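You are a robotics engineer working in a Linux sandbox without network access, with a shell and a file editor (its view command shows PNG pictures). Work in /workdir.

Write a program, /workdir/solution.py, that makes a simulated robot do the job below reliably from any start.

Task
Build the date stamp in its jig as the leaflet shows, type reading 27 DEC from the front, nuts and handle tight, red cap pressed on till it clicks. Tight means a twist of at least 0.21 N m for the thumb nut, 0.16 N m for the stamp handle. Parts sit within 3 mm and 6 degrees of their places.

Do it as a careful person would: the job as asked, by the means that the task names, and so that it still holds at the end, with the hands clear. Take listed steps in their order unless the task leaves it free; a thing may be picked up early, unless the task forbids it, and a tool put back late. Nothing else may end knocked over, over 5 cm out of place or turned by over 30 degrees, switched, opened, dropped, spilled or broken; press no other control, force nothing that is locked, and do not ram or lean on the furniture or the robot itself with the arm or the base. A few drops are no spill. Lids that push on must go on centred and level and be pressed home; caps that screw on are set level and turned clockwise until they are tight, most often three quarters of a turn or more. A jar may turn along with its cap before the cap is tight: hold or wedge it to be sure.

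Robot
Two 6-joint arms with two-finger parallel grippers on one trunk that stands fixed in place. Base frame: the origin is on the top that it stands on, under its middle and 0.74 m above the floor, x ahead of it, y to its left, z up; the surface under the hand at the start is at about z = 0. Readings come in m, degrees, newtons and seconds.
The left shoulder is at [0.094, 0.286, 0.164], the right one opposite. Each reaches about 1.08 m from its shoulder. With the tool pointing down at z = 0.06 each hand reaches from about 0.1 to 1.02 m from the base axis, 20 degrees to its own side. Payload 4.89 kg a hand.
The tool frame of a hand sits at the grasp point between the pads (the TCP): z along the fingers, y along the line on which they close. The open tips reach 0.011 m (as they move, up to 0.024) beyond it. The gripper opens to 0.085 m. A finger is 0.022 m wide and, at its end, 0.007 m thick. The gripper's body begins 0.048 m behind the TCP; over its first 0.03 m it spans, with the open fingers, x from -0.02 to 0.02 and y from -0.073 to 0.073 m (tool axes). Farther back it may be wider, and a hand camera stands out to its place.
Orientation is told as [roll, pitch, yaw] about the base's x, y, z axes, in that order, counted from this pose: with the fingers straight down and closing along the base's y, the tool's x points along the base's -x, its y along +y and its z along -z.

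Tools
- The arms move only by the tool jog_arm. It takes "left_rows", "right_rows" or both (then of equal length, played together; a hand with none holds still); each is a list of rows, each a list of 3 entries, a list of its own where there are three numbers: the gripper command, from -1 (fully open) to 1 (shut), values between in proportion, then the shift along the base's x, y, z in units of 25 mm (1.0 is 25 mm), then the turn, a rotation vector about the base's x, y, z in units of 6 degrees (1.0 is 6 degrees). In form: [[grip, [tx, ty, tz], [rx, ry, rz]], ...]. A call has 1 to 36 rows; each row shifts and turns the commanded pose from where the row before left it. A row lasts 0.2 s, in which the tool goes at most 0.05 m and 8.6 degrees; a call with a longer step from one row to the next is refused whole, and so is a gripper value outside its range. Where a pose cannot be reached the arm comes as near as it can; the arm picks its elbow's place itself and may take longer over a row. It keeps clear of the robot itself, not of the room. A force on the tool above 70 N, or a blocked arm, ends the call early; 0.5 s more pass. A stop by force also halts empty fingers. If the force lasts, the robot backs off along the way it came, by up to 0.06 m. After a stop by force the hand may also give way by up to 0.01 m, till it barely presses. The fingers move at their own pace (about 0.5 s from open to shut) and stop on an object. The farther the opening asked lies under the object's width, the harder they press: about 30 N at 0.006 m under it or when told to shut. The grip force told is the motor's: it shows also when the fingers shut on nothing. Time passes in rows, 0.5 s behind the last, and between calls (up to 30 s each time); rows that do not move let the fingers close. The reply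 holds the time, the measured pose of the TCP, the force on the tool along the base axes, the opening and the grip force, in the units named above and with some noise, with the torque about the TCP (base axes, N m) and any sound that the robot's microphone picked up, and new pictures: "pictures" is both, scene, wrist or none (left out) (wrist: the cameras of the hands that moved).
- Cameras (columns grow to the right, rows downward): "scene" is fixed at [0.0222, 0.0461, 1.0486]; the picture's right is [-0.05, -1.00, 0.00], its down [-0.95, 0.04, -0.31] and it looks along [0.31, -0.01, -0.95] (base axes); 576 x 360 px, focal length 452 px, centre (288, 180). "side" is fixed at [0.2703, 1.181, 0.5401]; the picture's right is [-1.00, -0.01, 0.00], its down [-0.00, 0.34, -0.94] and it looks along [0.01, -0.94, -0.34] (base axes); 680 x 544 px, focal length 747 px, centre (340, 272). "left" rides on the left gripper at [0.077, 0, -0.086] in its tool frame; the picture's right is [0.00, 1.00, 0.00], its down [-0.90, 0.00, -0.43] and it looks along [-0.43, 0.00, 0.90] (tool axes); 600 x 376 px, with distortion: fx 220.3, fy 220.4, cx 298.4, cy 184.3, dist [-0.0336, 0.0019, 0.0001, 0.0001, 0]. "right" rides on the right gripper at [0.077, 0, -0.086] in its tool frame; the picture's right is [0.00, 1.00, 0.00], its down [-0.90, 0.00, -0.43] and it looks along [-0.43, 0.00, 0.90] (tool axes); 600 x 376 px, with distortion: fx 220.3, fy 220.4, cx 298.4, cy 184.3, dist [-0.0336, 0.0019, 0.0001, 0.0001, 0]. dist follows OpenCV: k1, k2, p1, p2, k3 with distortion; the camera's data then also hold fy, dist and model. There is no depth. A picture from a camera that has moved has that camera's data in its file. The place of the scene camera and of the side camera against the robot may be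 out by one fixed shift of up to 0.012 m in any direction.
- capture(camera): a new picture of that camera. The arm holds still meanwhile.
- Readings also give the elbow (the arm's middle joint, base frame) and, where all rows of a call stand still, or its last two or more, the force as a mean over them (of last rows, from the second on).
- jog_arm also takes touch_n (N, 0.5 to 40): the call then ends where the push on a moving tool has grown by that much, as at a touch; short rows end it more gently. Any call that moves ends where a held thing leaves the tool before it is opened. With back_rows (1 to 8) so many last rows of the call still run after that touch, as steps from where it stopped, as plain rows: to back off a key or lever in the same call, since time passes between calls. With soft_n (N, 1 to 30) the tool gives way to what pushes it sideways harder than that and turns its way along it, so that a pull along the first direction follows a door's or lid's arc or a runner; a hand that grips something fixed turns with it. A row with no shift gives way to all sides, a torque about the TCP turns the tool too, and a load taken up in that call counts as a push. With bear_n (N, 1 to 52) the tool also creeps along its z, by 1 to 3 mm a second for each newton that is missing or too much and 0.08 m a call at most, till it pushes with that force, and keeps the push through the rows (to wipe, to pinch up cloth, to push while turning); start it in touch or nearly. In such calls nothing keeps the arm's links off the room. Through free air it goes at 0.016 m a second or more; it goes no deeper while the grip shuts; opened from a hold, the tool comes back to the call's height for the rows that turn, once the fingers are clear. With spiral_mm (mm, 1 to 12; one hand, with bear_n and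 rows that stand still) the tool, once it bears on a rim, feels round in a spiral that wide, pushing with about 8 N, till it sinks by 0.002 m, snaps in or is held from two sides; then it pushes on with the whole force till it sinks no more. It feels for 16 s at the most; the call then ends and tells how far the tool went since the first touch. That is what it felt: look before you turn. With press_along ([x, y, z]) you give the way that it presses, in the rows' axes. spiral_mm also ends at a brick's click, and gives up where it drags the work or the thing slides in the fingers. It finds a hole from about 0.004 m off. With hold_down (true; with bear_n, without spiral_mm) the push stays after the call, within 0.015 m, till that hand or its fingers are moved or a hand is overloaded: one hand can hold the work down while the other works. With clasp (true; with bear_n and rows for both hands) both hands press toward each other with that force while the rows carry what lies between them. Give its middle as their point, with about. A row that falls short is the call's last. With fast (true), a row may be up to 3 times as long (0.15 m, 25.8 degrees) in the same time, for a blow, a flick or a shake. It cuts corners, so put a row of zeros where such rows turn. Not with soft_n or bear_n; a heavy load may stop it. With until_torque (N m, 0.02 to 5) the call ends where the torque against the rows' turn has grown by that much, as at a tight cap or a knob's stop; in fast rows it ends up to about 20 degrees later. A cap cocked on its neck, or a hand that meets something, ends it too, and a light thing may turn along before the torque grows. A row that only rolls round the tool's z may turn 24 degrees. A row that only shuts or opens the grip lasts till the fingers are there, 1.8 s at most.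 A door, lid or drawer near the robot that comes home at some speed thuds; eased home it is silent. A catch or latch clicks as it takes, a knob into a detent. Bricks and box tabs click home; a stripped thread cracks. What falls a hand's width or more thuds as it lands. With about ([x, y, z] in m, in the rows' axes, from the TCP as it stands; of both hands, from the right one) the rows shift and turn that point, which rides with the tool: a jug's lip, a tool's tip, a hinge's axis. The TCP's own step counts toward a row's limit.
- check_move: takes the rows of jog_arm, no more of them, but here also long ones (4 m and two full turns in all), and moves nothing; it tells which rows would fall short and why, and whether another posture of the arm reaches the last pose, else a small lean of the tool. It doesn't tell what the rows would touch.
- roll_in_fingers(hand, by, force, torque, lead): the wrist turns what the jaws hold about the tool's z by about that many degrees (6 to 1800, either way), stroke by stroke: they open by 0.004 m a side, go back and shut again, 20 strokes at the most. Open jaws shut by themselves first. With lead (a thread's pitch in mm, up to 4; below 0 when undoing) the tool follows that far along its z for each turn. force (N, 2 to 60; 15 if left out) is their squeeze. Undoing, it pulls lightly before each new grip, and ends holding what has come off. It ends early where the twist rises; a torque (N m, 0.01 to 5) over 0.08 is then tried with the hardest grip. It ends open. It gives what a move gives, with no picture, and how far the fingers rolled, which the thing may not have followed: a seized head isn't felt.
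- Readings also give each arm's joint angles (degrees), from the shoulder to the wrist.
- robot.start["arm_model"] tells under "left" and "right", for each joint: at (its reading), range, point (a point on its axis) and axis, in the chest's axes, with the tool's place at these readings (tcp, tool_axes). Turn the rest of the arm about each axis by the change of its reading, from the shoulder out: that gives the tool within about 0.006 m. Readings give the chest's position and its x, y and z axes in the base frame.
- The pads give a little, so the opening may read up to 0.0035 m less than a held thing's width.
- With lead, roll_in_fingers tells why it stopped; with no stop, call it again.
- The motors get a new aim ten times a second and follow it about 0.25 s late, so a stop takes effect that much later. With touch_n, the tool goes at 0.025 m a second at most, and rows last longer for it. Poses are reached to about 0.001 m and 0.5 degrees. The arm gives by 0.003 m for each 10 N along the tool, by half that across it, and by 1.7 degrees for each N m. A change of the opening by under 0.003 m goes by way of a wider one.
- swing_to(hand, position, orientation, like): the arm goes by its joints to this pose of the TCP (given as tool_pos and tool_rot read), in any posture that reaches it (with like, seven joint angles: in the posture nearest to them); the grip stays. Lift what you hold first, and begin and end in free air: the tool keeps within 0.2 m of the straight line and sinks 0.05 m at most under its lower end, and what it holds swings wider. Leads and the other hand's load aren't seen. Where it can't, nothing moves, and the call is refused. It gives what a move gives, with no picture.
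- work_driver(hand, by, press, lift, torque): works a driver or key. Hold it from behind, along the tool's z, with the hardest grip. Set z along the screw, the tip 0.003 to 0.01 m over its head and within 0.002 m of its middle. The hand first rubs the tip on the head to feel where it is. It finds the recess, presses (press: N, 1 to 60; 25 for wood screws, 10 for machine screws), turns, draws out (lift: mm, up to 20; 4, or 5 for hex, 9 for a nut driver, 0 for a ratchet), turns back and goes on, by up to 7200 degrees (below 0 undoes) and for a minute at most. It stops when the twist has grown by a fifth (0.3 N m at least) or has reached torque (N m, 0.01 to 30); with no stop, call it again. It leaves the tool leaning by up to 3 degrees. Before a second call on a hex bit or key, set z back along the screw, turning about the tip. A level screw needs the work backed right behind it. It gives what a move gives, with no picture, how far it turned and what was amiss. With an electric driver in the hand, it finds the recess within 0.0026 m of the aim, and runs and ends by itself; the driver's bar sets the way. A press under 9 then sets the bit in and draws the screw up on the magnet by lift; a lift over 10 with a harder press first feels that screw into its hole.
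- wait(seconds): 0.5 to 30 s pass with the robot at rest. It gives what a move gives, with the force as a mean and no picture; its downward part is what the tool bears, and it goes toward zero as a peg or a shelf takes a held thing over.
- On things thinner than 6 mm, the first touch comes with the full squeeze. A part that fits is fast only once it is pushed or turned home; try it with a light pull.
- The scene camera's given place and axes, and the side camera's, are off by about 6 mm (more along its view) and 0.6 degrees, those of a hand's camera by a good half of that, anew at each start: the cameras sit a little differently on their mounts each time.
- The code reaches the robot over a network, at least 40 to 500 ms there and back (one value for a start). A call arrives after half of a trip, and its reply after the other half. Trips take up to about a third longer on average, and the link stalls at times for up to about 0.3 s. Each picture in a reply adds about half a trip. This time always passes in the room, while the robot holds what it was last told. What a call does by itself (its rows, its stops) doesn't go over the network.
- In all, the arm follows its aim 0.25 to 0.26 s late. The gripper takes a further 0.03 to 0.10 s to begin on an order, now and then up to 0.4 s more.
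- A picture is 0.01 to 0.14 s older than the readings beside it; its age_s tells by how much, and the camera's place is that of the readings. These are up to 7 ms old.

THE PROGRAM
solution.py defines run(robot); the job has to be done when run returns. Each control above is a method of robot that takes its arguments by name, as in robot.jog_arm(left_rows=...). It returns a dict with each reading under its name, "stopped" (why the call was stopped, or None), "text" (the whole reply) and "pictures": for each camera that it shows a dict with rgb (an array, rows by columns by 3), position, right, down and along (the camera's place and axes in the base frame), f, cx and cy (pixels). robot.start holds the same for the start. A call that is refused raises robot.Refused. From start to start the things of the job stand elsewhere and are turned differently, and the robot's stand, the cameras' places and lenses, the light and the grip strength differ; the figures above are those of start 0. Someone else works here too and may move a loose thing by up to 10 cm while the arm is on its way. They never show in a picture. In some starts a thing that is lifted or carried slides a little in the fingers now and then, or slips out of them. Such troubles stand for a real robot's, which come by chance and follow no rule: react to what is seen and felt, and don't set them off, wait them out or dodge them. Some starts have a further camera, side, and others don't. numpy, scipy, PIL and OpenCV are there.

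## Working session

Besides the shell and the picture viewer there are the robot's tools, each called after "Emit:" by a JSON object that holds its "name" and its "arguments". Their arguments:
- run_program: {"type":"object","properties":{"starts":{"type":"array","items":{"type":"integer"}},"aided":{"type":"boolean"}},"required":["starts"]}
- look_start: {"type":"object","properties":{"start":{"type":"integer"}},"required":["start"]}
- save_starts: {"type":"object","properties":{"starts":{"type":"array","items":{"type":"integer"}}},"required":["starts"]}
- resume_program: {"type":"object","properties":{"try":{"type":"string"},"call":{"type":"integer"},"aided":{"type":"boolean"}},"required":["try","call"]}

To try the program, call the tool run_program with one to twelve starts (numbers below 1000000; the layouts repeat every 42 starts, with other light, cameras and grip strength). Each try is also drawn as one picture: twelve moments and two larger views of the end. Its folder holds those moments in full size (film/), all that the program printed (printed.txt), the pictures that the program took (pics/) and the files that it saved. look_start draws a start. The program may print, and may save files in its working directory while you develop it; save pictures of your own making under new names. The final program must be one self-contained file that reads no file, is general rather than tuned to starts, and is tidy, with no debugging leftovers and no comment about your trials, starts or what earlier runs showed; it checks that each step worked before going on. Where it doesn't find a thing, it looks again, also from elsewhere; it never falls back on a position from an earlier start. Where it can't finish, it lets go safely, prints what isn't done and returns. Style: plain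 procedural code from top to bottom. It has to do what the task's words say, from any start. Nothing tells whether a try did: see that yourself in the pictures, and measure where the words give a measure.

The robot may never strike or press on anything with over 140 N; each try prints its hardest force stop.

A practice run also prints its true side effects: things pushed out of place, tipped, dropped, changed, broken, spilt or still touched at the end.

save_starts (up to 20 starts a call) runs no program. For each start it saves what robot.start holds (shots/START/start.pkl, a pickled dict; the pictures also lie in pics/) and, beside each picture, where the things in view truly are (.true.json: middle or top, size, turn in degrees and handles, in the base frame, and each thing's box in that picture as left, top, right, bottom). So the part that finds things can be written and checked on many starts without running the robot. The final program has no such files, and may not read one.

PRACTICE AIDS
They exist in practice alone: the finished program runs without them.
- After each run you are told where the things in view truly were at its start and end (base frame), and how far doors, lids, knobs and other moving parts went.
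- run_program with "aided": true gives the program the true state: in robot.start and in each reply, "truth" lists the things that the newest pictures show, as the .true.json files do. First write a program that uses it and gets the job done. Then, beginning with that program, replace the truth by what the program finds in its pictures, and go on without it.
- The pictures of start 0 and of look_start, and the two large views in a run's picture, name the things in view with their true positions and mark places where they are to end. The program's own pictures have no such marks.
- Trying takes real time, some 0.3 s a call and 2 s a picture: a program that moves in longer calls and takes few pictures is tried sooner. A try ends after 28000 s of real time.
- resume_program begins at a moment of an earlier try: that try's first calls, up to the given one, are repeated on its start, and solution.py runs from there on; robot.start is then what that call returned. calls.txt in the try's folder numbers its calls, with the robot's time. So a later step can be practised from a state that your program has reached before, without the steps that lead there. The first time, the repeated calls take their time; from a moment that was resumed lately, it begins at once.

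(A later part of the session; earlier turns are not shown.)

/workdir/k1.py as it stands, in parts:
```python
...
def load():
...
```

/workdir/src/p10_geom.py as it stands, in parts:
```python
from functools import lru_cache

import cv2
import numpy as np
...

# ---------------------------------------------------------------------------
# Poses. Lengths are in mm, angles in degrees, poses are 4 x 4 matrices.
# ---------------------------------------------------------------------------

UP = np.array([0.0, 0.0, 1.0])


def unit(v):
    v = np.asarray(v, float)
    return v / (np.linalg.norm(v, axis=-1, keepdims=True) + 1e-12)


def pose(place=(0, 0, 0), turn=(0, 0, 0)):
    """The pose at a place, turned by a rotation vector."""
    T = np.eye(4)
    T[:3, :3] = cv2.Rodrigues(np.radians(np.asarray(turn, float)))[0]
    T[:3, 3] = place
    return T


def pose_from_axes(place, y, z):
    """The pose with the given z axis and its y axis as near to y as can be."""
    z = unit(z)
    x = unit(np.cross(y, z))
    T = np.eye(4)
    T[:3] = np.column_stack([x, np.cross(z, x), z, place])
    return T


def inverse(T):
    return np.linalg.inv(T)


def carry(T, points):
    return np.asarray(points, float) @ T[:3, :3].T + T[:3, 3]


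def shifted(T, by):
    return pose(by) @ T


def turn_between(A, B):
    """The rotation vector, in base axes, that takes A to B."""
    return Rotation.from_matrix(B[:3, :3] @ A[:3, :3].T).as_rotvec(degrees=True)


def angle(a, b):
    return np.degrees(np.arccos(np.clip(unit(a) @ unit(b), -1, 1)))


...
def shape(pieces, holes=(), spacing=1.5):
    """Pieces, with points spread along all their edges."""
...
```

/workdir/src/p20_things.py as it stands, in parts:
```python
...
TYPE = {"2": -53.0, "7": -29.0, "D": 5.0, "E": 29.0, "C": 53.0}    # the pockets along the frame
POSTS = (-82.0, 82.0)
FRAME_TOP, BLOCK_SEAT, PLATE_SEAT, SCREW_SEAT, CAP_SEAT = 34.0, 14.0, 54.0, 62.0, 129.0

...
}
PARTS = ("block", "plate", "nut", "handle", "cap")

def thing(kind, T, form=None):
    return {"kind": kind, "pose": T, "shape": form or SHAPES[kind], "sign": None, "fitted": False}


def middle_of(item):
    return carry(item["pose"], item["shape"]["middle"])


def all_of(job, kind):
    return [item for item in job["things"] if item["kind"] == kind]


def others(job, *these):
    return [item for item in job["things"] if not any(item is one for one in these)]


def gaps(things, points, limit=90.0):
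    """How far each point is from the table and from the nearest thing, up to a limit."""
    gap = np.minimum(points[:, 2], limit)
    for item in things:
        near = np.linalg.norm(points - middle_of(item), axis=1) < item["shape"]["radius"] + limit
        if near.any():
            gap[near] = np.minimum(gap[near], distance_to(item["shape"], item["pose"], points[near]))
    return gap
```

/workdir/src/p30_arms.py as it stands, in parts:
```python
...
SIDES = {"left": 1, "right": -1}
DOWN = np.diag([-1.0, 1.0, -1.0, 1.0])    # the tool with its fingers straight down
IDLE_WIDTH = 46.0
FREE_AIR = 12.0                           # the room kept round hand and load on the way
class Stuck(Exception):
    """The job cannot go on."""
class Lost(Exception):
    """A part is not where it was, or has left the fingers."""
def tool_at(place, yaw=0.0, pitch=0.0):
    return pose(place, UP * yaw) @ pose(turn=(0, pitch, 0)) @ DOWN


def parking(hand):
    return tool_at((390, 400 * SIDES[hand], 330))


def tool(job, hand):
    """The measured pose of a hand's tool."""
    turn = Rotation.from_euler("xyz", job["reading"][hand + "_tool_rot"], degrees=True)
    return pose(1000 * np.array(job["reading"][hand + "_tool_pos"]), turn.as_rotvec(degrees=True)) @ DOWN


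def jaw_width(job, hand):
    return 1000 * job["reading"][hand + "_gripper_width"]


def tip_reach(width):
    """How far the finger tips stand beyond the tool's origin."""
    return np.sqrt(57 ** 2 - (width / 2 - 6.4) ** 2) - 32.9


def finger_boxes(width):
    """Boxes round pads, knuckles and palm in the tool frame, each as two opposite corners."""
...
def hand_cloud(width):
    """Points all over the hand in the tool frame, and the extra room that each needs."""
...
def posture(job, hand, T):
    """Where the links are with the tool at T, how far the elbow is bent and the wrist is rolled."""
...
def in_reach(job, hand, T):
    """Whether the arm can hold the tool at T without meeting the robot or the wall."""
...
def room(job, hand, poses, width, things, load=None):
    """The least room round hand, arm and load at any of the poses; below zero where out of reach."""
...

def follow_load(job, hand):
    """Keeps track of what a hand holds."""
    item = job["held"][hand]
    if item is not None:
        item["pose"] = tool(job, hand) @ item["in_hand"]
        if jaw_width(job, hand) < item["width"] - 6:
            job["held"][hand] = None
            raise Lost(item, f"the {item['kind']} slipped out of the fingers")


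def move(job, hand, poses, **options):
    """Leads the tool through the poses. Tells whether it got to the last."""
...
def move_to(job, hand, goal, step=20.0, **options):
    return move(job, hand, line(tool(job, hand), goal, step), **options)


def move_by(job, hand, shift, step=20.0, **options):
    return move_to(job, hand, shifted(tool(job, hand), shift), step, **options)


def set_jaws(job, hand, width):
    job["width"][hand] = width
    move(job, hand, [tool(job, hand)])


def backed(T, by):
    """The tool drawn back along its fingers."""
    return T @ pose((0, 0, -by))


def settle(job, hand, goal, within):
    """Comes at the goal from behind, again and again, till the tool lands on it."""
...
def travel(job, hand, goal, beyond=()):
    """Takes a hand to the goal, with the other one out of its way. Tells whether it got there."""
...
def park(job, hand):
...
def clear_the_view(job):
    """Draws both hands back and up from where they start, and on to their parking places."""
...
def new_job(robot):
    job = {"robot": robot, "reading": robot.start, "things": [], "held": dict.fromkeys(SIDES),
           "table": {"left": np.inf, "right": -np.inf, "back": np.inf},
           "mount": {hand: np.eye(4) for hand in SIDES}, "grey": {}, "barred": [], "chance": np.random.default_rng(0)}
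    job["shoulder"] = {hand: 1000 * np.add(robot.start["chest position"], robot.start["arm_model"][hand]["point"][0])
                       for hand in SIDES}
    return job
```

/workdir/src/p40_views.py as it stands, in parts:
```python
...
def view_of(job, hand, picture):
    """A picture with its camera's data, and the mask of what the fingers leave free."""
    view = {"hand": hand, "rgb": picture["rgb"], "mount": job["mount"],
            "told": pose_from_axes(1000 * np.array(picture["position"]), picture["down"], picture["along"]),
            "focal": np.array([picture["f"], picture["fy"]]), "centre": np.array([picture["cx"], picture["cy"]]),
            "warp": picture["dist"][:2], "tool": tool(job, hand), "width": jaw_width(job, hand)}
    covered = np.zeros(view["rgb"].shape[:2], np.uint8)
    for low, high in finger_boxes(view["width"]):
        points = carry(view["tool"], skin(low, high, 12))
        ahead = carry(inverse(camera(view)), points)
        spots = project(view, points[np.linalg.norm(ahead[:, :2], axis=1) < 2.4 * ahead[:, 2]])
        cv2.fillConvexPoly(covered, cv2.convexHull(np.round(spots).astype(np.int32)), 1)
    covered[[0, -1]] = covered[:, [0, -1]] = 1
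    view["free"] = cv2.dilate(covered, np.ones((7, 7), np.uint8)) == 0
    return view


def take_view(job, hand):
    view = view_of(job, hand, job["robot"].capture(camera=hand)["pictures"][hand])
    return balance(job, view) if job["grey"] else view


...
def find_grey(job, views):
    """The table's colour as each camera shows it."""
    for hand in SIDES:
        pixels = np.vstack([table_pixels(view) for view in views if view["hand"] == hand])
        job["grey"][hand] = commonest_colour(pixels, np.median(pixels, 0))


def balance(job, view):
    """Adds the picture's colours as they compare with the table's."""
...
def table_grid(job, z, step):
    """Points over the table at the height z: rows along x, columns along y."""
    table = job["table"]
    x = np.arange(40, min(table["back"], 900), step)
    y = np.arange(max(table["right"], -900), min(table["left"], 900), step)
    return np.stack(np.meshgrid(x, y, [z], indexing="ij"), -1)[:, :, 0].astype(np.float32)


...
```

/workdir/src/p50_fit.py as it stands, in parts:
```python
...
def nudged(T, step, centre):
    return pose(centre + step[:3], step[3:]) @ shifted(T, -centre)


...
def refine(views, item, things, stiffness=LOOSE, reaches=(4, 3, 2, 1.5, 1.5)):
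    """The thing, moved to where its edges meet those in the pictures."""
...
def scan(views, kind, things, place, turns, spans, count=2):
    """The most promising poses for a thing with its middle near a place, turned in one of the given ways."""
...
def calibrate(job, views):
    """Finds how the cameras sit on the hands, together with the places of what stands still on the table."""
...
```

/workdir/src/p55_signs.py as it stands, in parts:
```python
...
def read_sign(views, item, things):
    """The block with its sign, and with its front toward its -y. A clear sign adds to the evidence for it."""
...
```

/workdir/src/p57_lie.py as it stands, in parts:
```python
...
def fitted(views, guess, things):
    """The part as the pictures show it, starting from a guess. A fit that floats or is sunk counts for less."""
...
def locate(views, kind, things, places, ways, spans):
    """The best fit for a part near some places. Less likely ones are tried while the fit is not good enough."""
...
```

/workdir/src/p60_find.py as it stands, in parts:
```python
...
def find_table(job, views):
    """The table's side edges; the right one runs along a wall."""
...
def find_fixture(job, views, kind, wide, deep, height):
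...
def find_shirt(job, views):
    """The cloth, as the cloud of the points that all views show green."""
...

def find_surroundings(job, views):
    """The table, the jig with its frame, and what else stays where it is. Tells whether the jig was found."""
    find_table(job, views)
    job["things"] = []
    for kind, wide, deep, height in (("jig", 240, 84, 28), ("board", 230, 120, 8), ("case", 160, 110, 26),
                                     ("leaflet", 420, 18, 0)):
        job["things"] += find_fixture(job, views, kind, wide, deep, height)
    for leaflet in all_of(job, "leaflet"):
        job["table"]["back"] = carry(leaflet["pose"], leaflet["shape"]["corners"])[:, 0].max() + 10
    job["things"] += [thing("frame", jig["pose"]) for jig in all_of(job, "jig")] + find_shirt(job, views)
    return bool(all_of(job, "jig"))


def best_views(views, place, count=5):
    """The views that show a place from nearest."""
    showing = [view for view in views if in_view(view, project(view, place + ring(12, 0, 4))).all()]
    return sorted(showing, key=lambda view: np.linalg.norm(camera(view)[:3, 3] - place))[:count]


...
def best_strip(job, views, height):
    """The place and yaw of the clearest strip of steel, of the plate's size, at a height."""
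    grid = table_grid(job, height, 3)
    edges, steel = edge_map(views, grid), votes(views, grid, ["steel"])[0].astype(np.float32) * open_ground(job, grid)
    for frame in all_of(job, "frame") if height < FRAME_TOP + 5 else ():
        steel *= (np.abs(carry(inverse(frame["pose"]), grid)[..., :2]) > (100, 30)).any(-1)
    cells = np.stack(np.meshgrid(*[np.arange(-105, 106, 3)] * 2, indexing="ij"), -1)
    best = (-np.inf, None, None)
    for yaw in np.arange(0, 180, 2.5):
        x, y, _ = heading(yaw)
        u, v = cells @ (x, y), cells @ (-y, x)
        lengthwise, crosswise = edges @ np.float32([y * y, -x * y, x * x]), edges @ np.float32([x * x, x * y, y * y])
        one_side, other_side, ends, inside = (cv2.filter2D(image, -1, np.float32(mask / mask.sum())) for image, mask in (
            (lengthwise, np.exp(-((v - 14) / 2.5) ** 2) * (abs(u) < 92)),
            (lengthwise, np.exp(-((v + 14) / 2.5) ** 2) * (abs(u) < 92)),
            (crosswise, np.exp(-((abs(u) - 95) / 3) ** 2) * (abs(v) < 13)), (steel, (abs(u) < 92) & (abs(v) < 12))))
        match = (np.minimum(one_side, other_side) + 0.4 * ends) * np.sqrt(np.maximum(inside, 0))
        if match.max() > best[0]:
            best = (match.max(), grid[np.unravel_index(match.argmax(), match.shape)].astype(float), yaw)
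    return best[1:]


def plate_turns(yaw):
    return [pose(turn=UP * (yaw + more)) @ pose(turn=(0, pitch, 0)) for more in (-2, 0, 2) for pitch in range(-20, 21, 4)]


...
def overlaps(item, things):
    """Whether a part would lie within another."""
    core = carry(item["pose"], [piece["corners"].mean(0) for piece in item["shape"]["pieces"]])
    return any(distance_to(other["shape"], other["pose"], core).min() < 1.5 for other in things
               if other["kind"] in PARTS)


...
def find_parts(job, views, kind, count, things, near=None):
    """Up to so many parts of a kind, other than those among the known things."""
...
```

```bash
cd /workdir/src; python3 - <<'EOF'
def sub(f,a,b):
    s=open(f).read(); assert s.count(a)==1,(f,a,s.count(a)); open(f,'w').write(s.replace(a,b))
sub('p20_things.py','''def gaps(things, points, limit=90.0):
    """How far each point is from the table and from the nearest thing, up to a limit."""
    gap = np.minimum(points[:, 2], limit)
''','''def gaps(things, points, floor=0.0, limit=90.0):
    """How far each point is from the floor and from the nearest thing, up to a limit."""
    gap = np.minimum(points[:, 2] - floor, limit)
''')
sub('p20_things.py','''FRAME_TOP, BLOCK_SEAT, PLATE_SEAT, SCREW_SEAT, CAP_SEAT = 34.0, 14.0, 54.0, 62.0, 129.0''','''FRAME_TOP = 34.0''')
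sub('p20_things.py','''PARTS = ("block", "plate", "nut", "handle", "cap")''','''PARTS = {"handle": 1, "cap": 1, "nut": 2, "plate": 1, "block": 8}    # how many there are of each''')
sub('p40_views.py','''    covered = np.zeros(view["rgb"].shape[:2], np.uint8)
    for low, high in finger_boxes(view["width"]):
''','''    return dict(view, free=free_of(view, finger_boxes(view["width"])))


def free_of(view, boxes):
    """The mask of what some boxes of the hand leave free."""
    covered = np.zeros(view["rgb"].shape[:2], np.uint8)
    for low, high in boxes:
''')
sub('p40_views.py','''    view["free"] = cv2.dilate(covered, np.ones((7, 7), np.uint8)) == 0
    return view
''','''    return cv2.dilate(covered, np.ones((7, 7), np.uint8)) == 0
''')
sub('p30_arms.py','''        follow_load(job, hand)
        if job''','''        job["heard"] += str(job["reading"].get("heard"))
        follow_load(job, hand)
        if job''')
sub('p30_arms.py','''"barred": [],''','''"barred": [], "heard": "",
          ''')
s=open('p60_find.py').read()
a=s.index('def find_surroundings'); b=s.index('def best_views')
s=s[:a]+'''def find_surroundings(job, views):
    """The table, the jig with its frame, and what else is not a part. The stamp is kept as far as it is built."""
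    job["things"] = [item for item in job["things"] if item["fitted"]]
    if not job["things"]:
        find_table(job, views)
        for jig in find_fixture(job, views, "jig", 240, 84, 28):
            job["things"] = [dict(thing(kind, jig["pose"]), fitted=True) for kind in ("jig", "frame")]
    for kind, wide, deep, height in (("board", 230, 120, 8), ("case", 160, 110, 26), ("leaflet", 420, 18, 0)):
        job["things"] += find_fixture(job, views, kind, wide, deep, height)
    for leaflet in all_of(job, "leaflet"):
        job["table"]["back"] = carry(leaflet["pose"], leaflet["shape"]["corners"])[:, 0].max() + 10
    job["things"] += find_shirt(job, views)


'''+s[b:]
s=s.replace('''    for frame in all_of(job, "frame") if height < FRAME_TOP + 5 else ():
        steel *= (np.abs(carry(inverse(frame["pose"]), grid)[..., :2]) > (100, 30)).any(-1)
''','''    for frame in all_of(job, "frame") if height < 50 else ():
        steel *= (np.abs(carry(inverse(frame["pose"]), grid)[..., :2]) > (100, 30)).any(-1)
''')
open('p60_find.py','w').write(s)

open('p70_look.py','w').write('''

# ---------------------------------------------------------------------------
# Looking about.
# ---------------------------------------------------------------------------

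# Places and pitches of the left tool from which its camera sees the table; the right one's are their mirror images.
LOOKOUTS = [((390, 400, 330), 0), ((340, 400, 262), 25), ((340, 210, 262), 25), ((330, 20, 262), 25),
            ((370, 130, 295), 0), ((435, 260, 315), 25)]


def look_round(job):
    """Views of the whole table from both hands; after the first round, from somewhat elsewhere."""
    views, stray = [], bool(job["grey"])
    for hand, side in SIDES.items():
        for (x, y, z), pitch in LOOKOUTS:
            aside, up, yaw = stray * job["chance"].uniform((-70, 0, -25), (70, 25, 25))
            if travel(job, hand, tool_at((x, side * y + aside, z + up), yaw, pitch)):
                views.append(take_view(job, hand))
    if not job["grey"]:
        find_grey(job, views)
    return [balance(job, view) for view in views]


def stations(job, hand, place, T, offset):
    """Tool poses with a place at an offset in the tool's frame, or farther; the first are turned like T."""
    yaw = np.degrees(np.arctan2(-T[0, 1], T[1, 1]))
    outward = np.cross(unit((place - job["shoulder"][hand]) * (1, 1, 0)), UP)
    upright = [tool_at((0, 0, 0), yaw + more) for more in (0, 40, -40, 90, -90, 180)]
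    turns = [T] + upright + [pose(turn=30 * outward) @ turn for turn in upright]
    for farther in (0, 40, 90):
        for turn in turns:
            yield shifted(turn, place - carry(turn, np.add(offset, (0, 0, farther))))


def look_at(job, hand, place, T, size=20.0, asides=(65, -65)):
    """Views from several sides of something of a size at a place, with the tool turned like T if it can be."""
    views = []
    for aside in asides:
        offset = (20 + 0.25 * size, aside, 85 + 0.7 * size)
        roomy = (station for station in stations(job, hand, place, T, offset)
                 if room(job, hand, [station], jaw_width(job, hand), job["things"]) > FREE_AIR)
        if any(travel(job, hand, station) for station in islice(roomy, 3)):
            views.append(take_view(job, hand))
            T = tool(job, hand)
    return views


def nearer_hand(job, place):
    """The hand on a place's side, unless the place is too near that arm's foot."""
    hand, other = ("left", "right") if place[1] > 0 else ("right", "left")
    return hand if np.linalg.norm((place - job["shoulder"][hand])[:2]) > 190 else other


def survey(job):
    """Finds the jig and everything round it. The first time, it also learns how the cameras sit."""
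    known = bool(all_of(job, "jig"))
    for _ in range(3):
        views = look_round(job)
        find_surroundings(job, views)
        if all_of(job, "jig"):
            break
    else:
        raise Stuck("the jig is not in sight")
    if not known:
        jig = all_of(job, "jig")[0]
        for hand in reversed(SIDES):
            for yaw, aside in ((-90, 30), (0, 0), (90, -30)):
                place = carry(jig["pose"], (-45 * np.sign(yaw), 0, FRAME_TOP))
                views += look_at(job, hand, place, tool_at(place, yaw), 50, [aside])
        calibrate(job, views)
    for kind in PARTS:
        job["things"] += find_parts(job, views, kind, PARTS[kind] - len(all_of(job, kind)), job["things"])


def search_near(job, kind, place):
    """Looks from high up for parts of a kind that have got elsewhere near a place."""
    place, hand = place * (1, 1, 0), nearer_hand(job, place)
    views = look_at(job, hand, place, tool_at(place), 200, (90, 0, -90))
    job["things"] += find_parts(job, views, kind, PARTS[kind] - len(all_of(job, kind)), job["things"], place)


def sight(job, item, views):
    """Fits a part anew, in whatever way it lies, to views from close by."""
    kind, things = item["kind"], others(job, item)
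    yaw = np.degrees(np.arctan2(item["pose"][1, 0], item["pose"][0, 0]))
    ways = [plate_turns(yaw)] if kind == "plate" else WAYS_TO_LIE[kind]
    if len(views) > 1:
        fits = [fitted(views, item, things), locate(views, kind, things, [middle_of(item)], ways, (7, 7, 7))]
        best = max(fits, key=lambda fit: fit["evidence"] * (1.03 if fit is fits[0] else 1))
        if best["support"] > LEAST_SUPPORT and not overlaps(best, things):
            return item.update(best)
    raise Lost(item, f"the {kind} is not where it was")


def confirm(job, item, views):
    """Fits a part to the views once more, and makes sure that the newest shows it unmoved."""
    things = others(job, item)
    fit = fitted(views, item, things)
    newest = refine(views[-1:], fit, things, STANDING, (5, 3, 2, 1.5))
    if newest["support"] < LEAST_SUPPORT - 0.04 or np.linalg.norm(middle_of(newest) - middle_of(fit)) > 2.5:
        raise Lost(item, f"the {item['kind']} has moved")
    item.update(fit)


def check_load(job, hand, view):
    """Finds from a hand's own view how its load sits between the fingers."""
    item, T = job["held"][hand], tool(job, hand)
    views, axes = [dict(view, free=free_of(view, finger_boxes(view["width"])[:1]))], block_diag(T[:3, :3], T[:3, :3])
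    as_taken, sliding = (axes @ np.diag(springs) @ axes.T for springs in (
        (0.5, 5, 1e6, 1e6, 1e6, 1e6), (0.02, 5, 0.02, 1e6, 0.01, 1e6)))
    best = kept = refine(views, item, [], as_taken, (3, 2, 1.5))
    turns = [pose(turn=T[:3, 1] * swing) @ item["pose"] for swing in range(-40, 41, 8)]
    for guess in [item] + scan(views, item["kind"], [], middle_of(item), turns, (10, 10, 10), 3):
        off_centre = T[:3, 1] * ((middle_of(guess) - middle_of(item)) @ T[:3, 1])
        slid = refine(views, dict(item, pose=shifted(guess["pose"], -off_centre)), [], sliding, (6, 4, 3, 2, 1.5, 1.5))
        if slid["evidence"] > max(best["evidence"], kept["evidence"] + 0.025 * kept["length"]):
            best = slid
    item.update(pose=best["pose"], in_hand=inverse(T) @ best["pose"])
''')
sub('p10_geom.py','from functools import lru_cache\n','from functools import lru_cache\nfrom itertools import islice, product\n')

open('p80_grips.py','w').write('''

# ---------------------------------------------------------------------------
# Choosing a grip.
# ---------------------------------------------------------------------------

# For each part: the height of what the pads hold, how far the tips reach past it, and its width by the way of closing.
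HOLDS = {"block": (30.0, 6.0, {0: 24.0, 90: 20.0, 180: 24.0, 270: 20.0}),
         "plate": (4.0, 2.5, {0: 28.0, 180: 28.0}),
         "nut": (10.3, 4.8, dict.fromkeys(range(0, 360, 20), 27.6)),
         "handle": (55.0, 10.0, dict.fromkeys(range(0, 360, 20), 33.6)),
         "cap": (6.5, 4.0, dict.fromkeys(range(0, 360, 20), 31.4))}
# The turns about its own axis in which a part may sit on its seat.
SPINS = {"block": (0,), "plate": (0, 180), "nut": range(0, 360, 24), "handle": range(0, 360, 24), "cap": range(0, 360, 24)}
# How high above its seat a part first meets what it goes into or onto.
ENTRY = {"block": 20.0, "plate": 22.0, "nut": 14.0, "handle": 13.0, "cap": 6.0}
THREADS = {"nut": (1.0, 0.28), "handle": (1.25, 0.22)}    # pitch, and the twist in N m to which it is tightened
STEEPEST = 58.0                                           # how far the tool may lean from straight down
HOVER = 65.0


def seat_pose(seat):
    return seat["base"]["pose"] @ pose(seat["place"])


@lru_cache
def grips(kind):
    """The ways to hold a part, as poses of the tool in the part's frame. Plain ones serve to fit it."""
    height, depth, widths = HOLDS[kind]
    alongs = (0, 20, -20, 45, -45, 70, -70) if kind == "plate" else (0,)
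    leans = [0] + [way * lean for lean in (12, 24, 35, 45, 55, 70, 90, 110, 125, 135, 150, 180) for way in (1, -1)]
    found = []
    for (spin, width), along, lean, slide, share in product(widths.items(), alongs, leans, (0, 6, -6), (1, 0.55, 0.1)):
        if slide == 0 or lean != 0:
            T = pose((along, 0, height), UP * spin) @ pose(turn=(0, lean, 0)) @ DOWN
            plain = lean == 0 and abs(along) <= 20 and share > 0.5
            found.append({"pose": T @ pose((slide, 0, share * depth - tip_reach(width))), "width": width, "plain": plain,
                          "cost": 6 * (not plain) + abs(lean) / 20 + abs(along) / 15 + abs(slide) / 8 + 3 * (1 - share)
                          + 2 * (width < widths[0])})
    return found


def seat_tools(job, hand, item, grip, width, seat):
    """The poses of the tool, roomy enough and in the order of its roll, that put a part so held on its seat."""
    things, rises = others(job, item), (0, 12, ENTRY[item["kind"]] + 35)
    tools = [seat_pose(seat) @ pose(turn=UP * spin) @ grip for spin in SPINS[item["kind"]]]
    tools = [T for T in tools if angle(T[:3, 2], -UP) < (4 if len(tools) > 2 else 9)
             and room(job, hand, [shifted(T, UP * rise) for rise in rises], width + 10, things) > 0.8]
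    return sorted(tools, key=lambda T: posture(job, hand, T)["roll"])


def resting_pose(item, grip, width):
    """How a part so held can be stood on the table: upright, or else on its side if it is upside down now."""
    cloud, extra = hand_cloud(round(width + 10))
    for quarter in (0, 90, -90) if angle(item["pose"][:3, 2], UP) > 110 else (0,):
        P = pose(turn=grip[:3, 1] * quarter)
        P = shifted(P, -UP * carry(P, item["shape"]["corners"])[:, 2].min())
        if angle((P @ grip)[:3, 2], -UP) < STEEPEST and (carry(P @ grip, cloud)[:, 2] - extra).min() > 1.2:
            return P
    return None


def opening_for(job, hand, T, width, things):
    """How wide the jaws may open to come at a grip, and a cost for how tight it is; or None."""
    if room(job, hand, [T, shifted(T, 15 * UP), shifted(T, 35 * UP)], width, things) < 2.5:
        return None
    if room(job, hand, [backed(T, HOVER)], IDLE_WIDTH, things) < FREE_AIR / 2 + 1:
        return None
    for cost, spare, needed in ((0, 18, 7.0), (0.7, 16, 4.0), (2, 12, 3.0), (4, 8, 2.0)):
        if (room(job, hand, [T], width + spare, things) > 2
                and room(job, hand, [backed(T, back) for back in (5, 15, 30, 48)], width + spare, things) > needed):
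            return width + spare, cost
    return None


def plan_grip(job, item, seat, things, plain_only=False):
    """The best grip on a part: one that serves to fit it, or else one to stand it somewhere better; or None."""
    choices = []
    for grip in grips(item["kind"]):
        T = item["pose"] @ grip["pose"]
        if T[2, 2] < -np.cos(np.radians(STEEPEST)) and (grip["plain"] or not plain_only):
            for hand, side in SIDES.items():
                swing = (3 - np.trace(T[:3, :3].T @ tool(job, hand)[:3, :3])) / 4
                far_side = np.clip(-side * T[1, 3] / 100, -0.3, 1.5)
                choices.append((grip["cost"] + 3 * (1 + T[2, 2]) + 0.6 * swing + far_side, hand, grip, T))
    best = None
    for cost, hand, grip, T in sorted(choices, key=lambda choice: choice[0]):
        if best is not None and cost > best["cost"]:
            break
        if any(hand == barred and np.allclose(T[:3, :3], B[:3, :3], atol=0.15) and np.allclose(T[:3, 3], B[:3, 3], atol=8)
               for barred, B in job["barred"]):
            continue
        opening = opening_for(job, hand, T, grip["width"], things) if in_reach(job, hand, T) else None
        if opening is None:
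            continue
        direct = grip["plain"] and bool(seat_tools(job, hand, item, grip["pose"], grip["width"], seat))
        if not direct and (plain_only or resting_pose(item, grip["pose"], grip["width"]) is None):
            continue
        cost += opening[1] + 6 * (grip["plain"] and not direct)
        if best is None or cost < best["cost"]:
            best = dict(grip, hand=hand, tool=T, opening=opening[0], direct=direct, cost=cost)
    return best


def free_spots(job, hand, item, seat):
    """Poses of the tool that stand the part in its hand on the open table, where it can then be taken plainly."""
    things, grip = others(job, item), inverse(item["in_hand"])
    P = resting_pose(dict(item, pose=item["found"]), grip, item["width"])
    if P is None:
        return
    spots = table_grid(job, 0, 25).reshape(-1, 3).astype(float)
    spots = spots[(spots[:, 0] > 130) & (spots[:, 1] > job["table"]["right"] + 130) & (spots[:, 1] < job["table"]["left"] - 130)]
    gap = gaps(things, spots + 8 * UP, -np.inf)
    cost = np.linalg.norm(spots - middle_of(item), axis=1) - 4 * np.minimum(gap, 80) + np.abs(spots[:, 0] - 330)
    for spot in spots[gap > 40][np.argsort(cost[gap > 40])][:150]:
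        stands = [pose(spot, UP * yaw) @ shifted(P, -carry(P, item["shape"]["middle"]) * (1, 1, 0)) for yaw in range(0, 360, 30)]
        for stand in sorted(stands, key=lambda S: np.linalg.norm(turn_between(tool(job, hand), S @ grip))):
            T = stand @ grip
            if (gaps(things, carry(stand, item["shape"]["corners"]), -np.inf).min() > 22
                    and room(job, hand, [shifted(T, 12 * UP), shifted(T, 45 * UP), backed(T, 50)], item["width"] + 12, things) > 11
                    and (stand[2, 2] < 0.9 or plan_grip(job, dict(item, pose=stand), seat, things, plain_only=True))):
                yield T
                break
''')

open('p90_work.py','w').write('''

# ---------------------------------------------------------------------------
# Handling the parts.
# ---------------------------------------------------------------------------

def withdraw(job, hand):
    """Draws an empty hand back along its fingers till it is in free air."""
    here, width = tool(job, hand), jaw_width(job, hand)
    for back in range(0, 101, 10):
        if room(job, hand, [backed(here, back)], max(width, IDLE_WIDTH), job["things"]) > FREE_AIR + 6:
            break
        if not in_reach(job, hand, backed(here, back + 10)):
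            break
    if back:
        move_to(job, hand, backed(here, back), 12)
    if abs(job["width"][hand] - IDLE_WIDTH) > 3:
        set_jaws(job, hand, IDLE_WIDTH)


def release(job, hand):
    item, job["held"][hand] = job["held"][hand], None
    set_jaws(job, hand, item["width"] + 10)


def squeeze(job, hand, item, opening):
    """Shuts the jaws, and makes sure that they hold something as wide as the part."""
    set_jaws(job, hand, 0.0)
    if not -4 < jaw_width(job, hand) - item["width"] < 2.5:
        set_jaws(job, hand, opening)
        raise Lost(item, f"the fingers missed the {item['kind']}")


def may_be(item, sign):
    """Whether a part may be the one with a sign. A block that stands and was seen from close by must show it."""
    if sign is None or item["sign"] == sign:
        return True
    return item["match"] < 0.7 and not (item.get("seen") and item["pose"][2, 2] > 0.9)


def grasp(job, item, seat):
    """Looks closely at a part and takes hold of it. Gives the plan that it followed, or None."""
    plan = plan_grip(job, item, seat, others(job, item))
    hand = plan["hand"] if plan else nearer_hand(job, middle_of(item))
    views = look_at(job, hand, middle_of(item), plan["tool"] if plan else tool(job, hand), item["shape"]["radius"])
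    sight(job, item, views)
    item["seen"] = True
    for _ in range(6):
        plan = plan_grip(job, item, seat, others(job, item)) if may_be(item, seat["sign"]) else None
        if plan is None:
            return None
        hand, T = plan["hand"], plan["tool"]
        if travel(job, hand, backed(T, HOVER), [T, shifted(T, 35 * UP)]):
            break
        job["barred"].append((hand, T))
    else:
        return None
    set_jaws(job, hand, plan["opening"])
    confirm(job, item, views + [take_view(job, hand)])
    planned, T = T, item["pose"] @ plan["pose"]
    if np.linalg.norm(turn_between(planned, T)) > 10 or not may_be(item, seat["sign"]):
        return None
    move_to(job, hand, backed(T, 45))
    if not move_to(job, hand, T, 5, touch_n=6):
        if np.linalg.norm(tool(job, hand)[:3, 3] - T[:3, 3]) > 3:
            raise Lost(item, f"the fingers met something on the way to the {item['kind']}")
        T = backed(tool(job, hand), 1.5)
        move_to(job, hand, T)
    else:
        settle(job, hand, T, 0.8)
    item.update(width=plan["width"], found=item["pose"])
    squeeze(job, hand, item, plan["opening"])
    miss = carry(inverse(tool(job, hand)), (item["pose"] @ plan["pose"])[:3, 3])
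    item["in_hand"] = shifted(inverse(plan["pose"]), miss * (1, 0, 1))
    job["held"][hand] = item
    return plan


def set_down(job, hand, seat):
    """Stands what a hand holds on the open table, so that it can be taken in a better way."""
    item = job["held"][hand]
    for _ in range(3):
        goal = next((T for T in islice(free_spots(job, hand, item, seat), 5) if travel(job, hand, shifted(T, 45 * UP), [T])), None)
        if goal is None:
            break
        before = item["in_hand"]
        check_load(job, hand, take_view(job, hand))
        if np.linalg.norm(turn_between(before, item["in_hand"])) < 5:
            move_to(job, hand, shifted(goal, 18 * UP))
            move_to(job, hand, shifted(goal, -6 * UP), 2, touch_n=4)
            release(job, hand)
            return withdraw(job, hand)
    raise Stuck(f"there is no place to put the {item['kind']} down")


def offset_from(item, seat):
    """How far a part is beside its seat and above it, and by how much it is turned from how it should sit."""
    local = inverse(seat_pose(seat)) @ item["pose"]
    turned = angle(local[:3, 2], UP)
    if len(SPINS[item["kind"]]) <= 2:
        turned = min(np.linalg.norm(turn_between(pose(turn=UP * spin), local)) for spin in SPINS[item["kind"]])
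    return np.hypot(*local[:2, 3]), local[2, 3], turned


def started(item, seat):
    """Whether a part has gone well into or onto its seat."""
    beside, above, turned = offset_from(item, seat)
    return beside < 3.5 and turned < 8 and above < {"nut": 9.5, "handle": 8.5, "cap": 4.0}.get(item["kind"], 3.0)


def first_tool(job, hand, kind, tools):
    """Of the tool's poses at a seat, the one with the longest way to turn on for a screw, else the handiest."""
    rolls = np.array([posture(job, hand, T)["roll"] for T in tools])
    if kind not in THREADS:
        return tools[np.abs(rolls - posture(job, hand, tool(job, hand))["roll"] / 2).argmin()]
    runs = np.concatenate([[0], np.cumsum(np.diff(rolls) > 30)])
    return tools[np.flatnonzero(runs == np.bincount(runs).argmax())[0]]


def aim_at_seat(job, hand, seat):
    """Looks at the load and the seat together. Gives the tool's pose that unites them, or None."""
    item, base, view = job["held"][hand], seat["base"], take_view(job, hand)
    check_load(job, hand, view)
    base["pose"] = refine([view], base, others(job, base), FIRM, (2.5, 2, 1.5))["pose"]
    tools = seat_tools(job, hand, item, inverse(item["in_hand"]), item["width"], seat)
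    return next((T for T in tools if np.linalg.norm(turn_between(tool(job, hand), T)) < 11), None)


def lower_onto(job, hand, seat):
    """Carries a part to its seat and lowers it till it rests there. Tells whether it does."""
    item = job["held"][hand]
    entry = ENTRY[item["kind"]]
    tools = seat_tools(job, hand, item, inverse(item["in_hand"]), item["width"], seat)
    goal = first_tool(job, hand, item["kind"], tools) if tools else None
    if goal is None or not travel(job, hand, shifted(goal, UP * (entry + 35)), [goal]):
        return False
    for attempt in range(4):
        for _ in range(1 if attempt else 2):
            goal = aim_at_seat(job, hand, seat)
            if goal is None:
                move_by(job, hand, 30 * UP)
                return False
            goal = shifted(goal, bool(attempt) * job["chance"].normal(size=3) * (0.4, 0.4, 0))
            move_to(job, hand, shifted(goal, UP * (entry + 5)), 5, touch_n=6)
            settle(job, hand, shifted(goal, UP * (entry + 5)), 0.4)
        depth = -UP * (entry + 8)
        move_by(job, hand, depth, 2, touch_n=8 if item["kind"] in ("block", "plate") else 4)
        if not started(item, seat) and offset_from(item, seat)[1] > entry - 4:
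            move(job, hand, [tool(job, hand)] * 3, bear_n=8, spiral_mm=3)
        if started(item, seat):
            return True
        move_by(job, hand, UP * max(0, entry + 8 - offset_from(item, seat)[1]), 5)
    move_by(job, hand, 30 * UP)
    return False


def free_roll(job, hand, item, T, way):
    """How far the tool can roll from T, clockwise from above or against it."""
    things, turn = others(job, item), 0
    while turn < 300 and room(job, hand, [T @ pose(turn=UP * way * (turn + 12))], item["width"] + 12, things) > 2.5:
        turn += 12
    return turn


def screw_home(job, hand, seat):
    """Turns a nut or the handle down its thread, stroke by stroke, and tightens it. Tells whether it is tight."""
    item, here = job["held"][hand], tool(job, hand)
    (pitch, twist), axis, above = THREADS[item["kind"]], seat_pose(seat)[:3, 3], offset_from(item, seat)[1]
    centred = pose_from_axes((*axis[:2], here[2, 3]), here[:3, 1], -UP)
    forth, back = (free_roll(job, hand, item, centred, way) for way in (1, -1))
    stroke, step, sunk = forth, 8, 0.0
    while forth + back >= 60 and sunk < above + 2.5 * pitch:
        here, turns = tool(job, hand), np.linspace(0, stroke, -(-stroke // step) + 1)[1:]
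        pivot = item["pose"][:3, 3] if job["held"][hand] else here[:3, 3]
        if not move(job, hand, [nudged(here, np.array([0, 0, -pitch * turn / 360, 0, 0, -turn]), pivot) for turn in turns],
                    until_torque=0.08):
            break
        job["held"][hand], sunk = None, sunk + pitch * stroke / 360
        set_jaws(job, hand, item["width"] + 10)
        lowered = shifted(centred, -UP * min(sunk, above))
        move(job, hand, [lowered @ pose(turn=UP * turn) for turn in np.linspace(forth, -back, (forth + back) // 22 + 2)])
        squeeze(job, hand, item, item["width"] + 10)
        stroke, step = forth + back, 12
    job["held"][hand], job["width"][hand] = None, item["width"] + 10
    for _ in range(2 if sunk else 5):
        job["reading"] = job["robot"].roll_in_fingers(hand=hand, by=540, lead=pitch, torque=twist)
        if "torque asked for" in str(job["reading"]["stopped"]):
            return True
    return False


def press_home(job, hand):
    """Presses the cap down till it clicks. Tells whether it did."""
    for options in ({"bear_n": 16}, {"bear_n": 24, "spiral_mm": 2}):
        if "snap" in job["heard"] or "click" in job["heard"]:
            break
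        move(job, hand, [tool(job, hand)] * 8, **options)
    clicked = "snap" in job["heard"] or "click" in job["heard"]
    release(job, hand)
    return clicked


def sits_right(job, item, seat, views):
    """Whether the views show a part on its seat."""
    things, spins = others(job, item), [seat_pose(seat) @ pose(turn=UP * spin) for spin in SPINS[item["kind"]]]
    seated = dict(item, pose=min(spins, key=lambda T: np.linalg.norm(turn_between(item["pose"], T))))
    fit = refine(views, seated, things, LEVEL, (6, 4, 3, 2, 1.5))
    if seat["sign"] is not None:
        fit = read_sign(views, fit, things)
    beside, above, turned = offset_from(fit, seat)
    if len(views) < 2 or fit["support"] < LEAST_SUPPORT or fit["sign"] != seat["sign"]:
        return False
    right = beside < 2.5 and abs(above) < 2.2 and turned < 5
    item["pose"] = shifted(fit["pose"], -above * UP) if right else fit["pose"]
    return right


def place_part(job, item, seat):
    """One attempt to get a part onto its seat, or at least into a better place. Tells whether it is fitted."""
    plan = grasp(job, item, seat)
    if plan is None:
        return False
    hand, job["heard"] = plan["hand"], ""
    if plan["plain"] and started(item, seat):
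        move_by(job, hand, -8 * UP, 1, touch_n=4)
    else:
        move_by(job, hand, 35 * UP, 5, touch_n=15)
        if not (plan["direct"] and lower_onto(job, hand, seat)):
            set_down(job, hand, seat)
            return False
    if item["kind"] in THREADS:
        fast = screw_home(job, hand, seat)
    elif item["kind"] == "cap":
        fast = press_home(job, hand)
    else:
        fast = True
        release(job, hand)
    item["pose"] = shifted(item["pose"], -UP * offset_from(item, seat)[1])
    withdraw(job, hand)
    views = look_at(job, hand, middle_of(item), tool(job, hand), item["shape"]["radius"])
    return sits_right(job, item, seat, views) and fast


def choose(job, seat):
    """The loose part that is likeliest to be the right one for a seat, or None."""
    loose = [item for item in all_of(job, seat["kind"]) if not item["fitted"] and may_be(item, seat["sign"])]
    if seat["sign"] is not None:
        return max(loose, key=lambda item: item["matches"][seat["sign"]], default=None)
    return min(loose, key=lambda item: (item.get("attempts", 0), -round(item["pose"][2, 2], 1),
                                        np.linalg.norm(middle_of(item) - seat_pose(seat)[:3, 3])), default=None)


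def install(job, seat):
    """Finds the part for a seat and fits it there, looking for it again whenever it is lost."""
    surveys = 0
    for _ in range(14):
        item = choose(job, seat)
        if item is None:
            if surveys == 3:
                raise Stuck("a part is not in sight")
            surveys += 1
            survey(job)
            continue
        item["attempts"] = item.get("attempts", 0) + 1
        try:
            item["fitted"] = place_part(job, item, seat)
        except Lost as lost:
            print(f"{seat['name']}: {lost.args[0]}; looking again")
            for hand in SIDES:
                withdraw(job, hand)
            job["things"] = others(job, item)
            search_near(job, item["kind"], middle_of(item))
        if item["fitted"]:
            seat["part"], job["barred"] = item, []
            return item
    raise Stuck("a part would not go to its place")


def check_type(job, seats):
    """Reads the whole line of type from the front, and sets again any block that is amiss."""
    frame = seats[0]["base"]
    for _ in range(3):
        place = carry(frame["pose"], (0, 0, 50))
        hand = max(SIDES, key=lambda hand: np.linalg.norm(tool(job, hand)[:3, 3] - parking(hand)[:3, 3]))
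        views = look_at(job, hand, place, tool_at(place), 40, (50, -50))
        amiss = [seat for seat in seats if not sits_right(job, seat["part"], seat, views)]
        if not amiss:
            return
        for seat in amiss:
            seat.pop("part")["fitted"] = False
            install(job, seat)
    raise Stuck("the type does not stay in its pockets")


def let_go(job):
    """Puts down whatever is still in a hand, and takes the hands away."""
    for hand in SIDES:
        try:
            if job["held"][hand] is not None:
                move_by(job, hand, -UP * job["held"][hand]["pose"][2, 3], 5, touch_n=4)
                release(job, hand)
        except Lost as lost:
            print(lost.args[0])
        withdraw(job, hand)
    for hand in SIDES:
        try:
            park(job, hand)
        except Stuck as stuck:
            print(stuck)


# The stamp in the leaflet's order: what each step is called, its part and sign, what that goes on, and where on it.
STEPS = ([(f"type block {sign}", "block", sign, "frame", (x, 0, 14)) for sign, x in TYPE.items()]
         + [("top plate", "plate", None, "frame", (0, 0, 54))]
         + [(f"{side} thumb nut", "nut", None, "frame", (x, 0, 62)) for side, x in zip(("left", "right"), POSTS)]
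         + [("handle", "handle", None, "plate", (0, 0, 8)), ("red cap", "cap", None, "handle", (0, 0, 67))])


def run(robot):
    job = new_job(robot)
    seats = [dict(zip(("name", "kind", "sign", "base", "place"), step)) for step in STEPS]
    try:
        clear_the_view(job)
        survey(job)
        for seat in seats:
            if seat["kind"] == "plate":
                check_type(job, seats[:len(TYPE)])
            seat["base"] = next(item for item in all_of(job, seat["base"]) if item["fitted"])
            install(job, seat)
            print(f"{seat['name']}: fitted")
    except (Stuck, robot.Refused) as trouble:
        print(f"Stopped: {trouble}. Not done: {', '.join(seat['name'] for seat in seats if 'part' not in seat)}.")
    let_go(job)
''')
s=open('p90_work.py').read().replace('raise Lost(item, ','raise Lost('); open('p90_work.py','w').write(s)
for f in ('p70_look.py','p30_arms.py'):
    s=open(f).read().replace('raise Lost(item, ','raise Lost('); open(f,'w').write(s)
s=open('p90_work.py').read().replace('{lost.args[0]}','{lost}').replace('print(lost.args[0])','print(lost)'); open('p90_work.py','w').write(s)
EOF
cd ..; python3 - <<'EOF'
import pickle,glob
S=pickle.load(open('runs/014_start28/survey.pkl','rb'))
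for t in S[1][:30]: print(t)
EOF
head -30 runs/014_start28/calls.txt | cut -c1-200
```

```text
{'name': 'type block letter c', 'centre': [0.18, 0.247, 0.026], 'size': [0.02, 0.024, 0.04], 'yaw': -90.0, 'tilt': 0, 'foot_top_z': [0.006, 0.046]}
{'name': 'type block seven', 'centre': [0.272, 0.303, 0.02], 'size': [0.02, 0.024, 0.04], 'yaw': 53.0, 'tilt': 0, 'foot_top_z': [0.0, 0.04]}
{'name': 'type block letter e', 'centre': [0.18, 0.133, 0.026], 'size': [0.02, 0.024, 0.04], 'yaw': -90.0, 'tilt': 0, 'foot_top_z': [0.006, 0.046]}
{'name': 'type block two', 'centre': [0.333, 0.187, 0.02], 'size': [0.02, 0.024, 0.04], 'yaw': -69.0, 'tilt': 0, 'foot_top_z': [0.0, 0.04]}
{'name': 'type block letter d', 'centre': [0.24, 0.171, 0.026], 'size': [0.02, 0.024, 0.04], 'yaw': -90.0, 'tilt': 0, 'foot_top_z': [0.006, 0.046]}
{'name': 'stamp top plate', 'centre': [0.287, -0.018, 0.011], 'size': [0.19, 0.028, 0.021], 'yaw': 88.0, 'tilt': 0, 'foot_top_z': [0.0, 0.021]}
{'name': 'thumb nut', 'centre': [0.161, -0.239, 0.016], 'size': [0.028, 0.028, 0.015], 'yaw': -154.0, 'tilt': 0, 'foot_top_z': [0.008, 0.023]}
{'name': 'thumb nut', 'centre': [0.168, -0.298, 0.016], 'size': [0.028, 0.028, 0.015], 'yaw': 58.0, 'tilt': 0, 'foot_top_z': [0.008, 0.023]}
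{'name': 'stamp handle', 'centre': [0.18, -0.365, 0.045], 'size': [0.034, 0.034, 0.073], 'yaw': -90.0, 'tilt': 0, 'foot_top_z': [0.008, 0.081]}
{'name': 'red handle cap', 'centre': [0.171, -0.46, 0.012], 'size': [0.032, 0.032, 0.015], 'yaw': -65.0, 'tilt': 20, 'foot_top_z': [-0.002, 0.026]}
{'name': 'date stamp leaflet', 'centre': [0.471, -0.296, 0.133], 'size': [0.42, 0.193, 0.265], 'yaw': -86.0, 'tilt': 0, 'foot_top_z': [0.0, 0.265]}
{'name': 'stamp parts board', 'centre': [0.21, -0.335, 0.011], 'size': [0.23, 0.12, 0.021], 'yaw': -90.0, 'tilt': 0, 'foot_top_z': [0.0, 0.021]}
{'name': 'type block letter n', 'centre': [0.24, 0.209, 0.026], 'size': [0.02, 0.024, 0.04], 'yaw': -90.0, 'tilt': 0, 'foot_top_z': [0.006, 0.046]}
{'name': 'type case', 'centre': [0.21, 0.19, 0.013], 'size': [0.16, 0.11, 0.026], 'yaw': -90.0, 'tilt': 0, 'foot_top_z': [0.0, 0.026]}
{'name': 'green staff t-shirt', 'centre': [0.457, 0.093, 0.044], 'corners': [[0.366, 0.164, 0.003], [0.392, -0.055, 0.007], [0.541, -0.008, 0.002], [0.52, 0.168, 0.061]], 'top_z': 0.144}
{'name': 'type block five', 'centre': [0.24, 0.133, 0.026], 'size': [0.02, 0.024, 0.04], 'yaw': -90.0, 'tilt': 0, 'foot_top_z': [0.006, 0.046]}
{'name': 'type block one', 'centre': [0.18, 0.171, 0.026], 'size': [0.02, 0.024, 0.04], 'yaw': -90.0, 'tilt': 0, 'foot_top_z': [0.006, 0.046]}
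{'name': 'stamp frame', 'centre': [0.21, -0.055, 0.048], 'size': [0.19, 0.044, 0.056], 'yaw': -90.0, 'tilt': 0, 'foot_top_z': [0.02, 0.076]}
{'name': 'blue stamp jig', 'centre': [0.21, -0.055, 0.014], 'size': [0.24, 0.084, 0.028], 'yaw': -90.0, 'tilt': 0, 'foot_top_z': [0.0, 0.028]}
1 1.1 s jog_arm
2 3.4 s jog_arm
3 3.7 s check_move
4 4.8 s jog_arm
5 5.0 s capture
6 5.4 s check_move
7 7.2 s jog_arm
8 7.4 s capture
9 7.8 s check_move
10 9.7 s jog_arm
11 9.9 s capture
12 10.3 s check_move
13 12.2 s jog_arm
14 12.5 s capture
15 12.9 s check_move
16 14.7 s jog_arm
17 14.9 s capture
18 15.3 s check_move
19 17.1 s jog_arm
20 17.3 s capture
21 17.7 s check_move
22 19.5 s jog_arm
23 19.8 s check_move
24 20.9 s jog_arm
25 21.1 s capture
26 21.5 s check_move
27 23.3 s jog_arm
28 23.5 s capture
29 23.9 s check_move
30 25.8 s jog_arm
```

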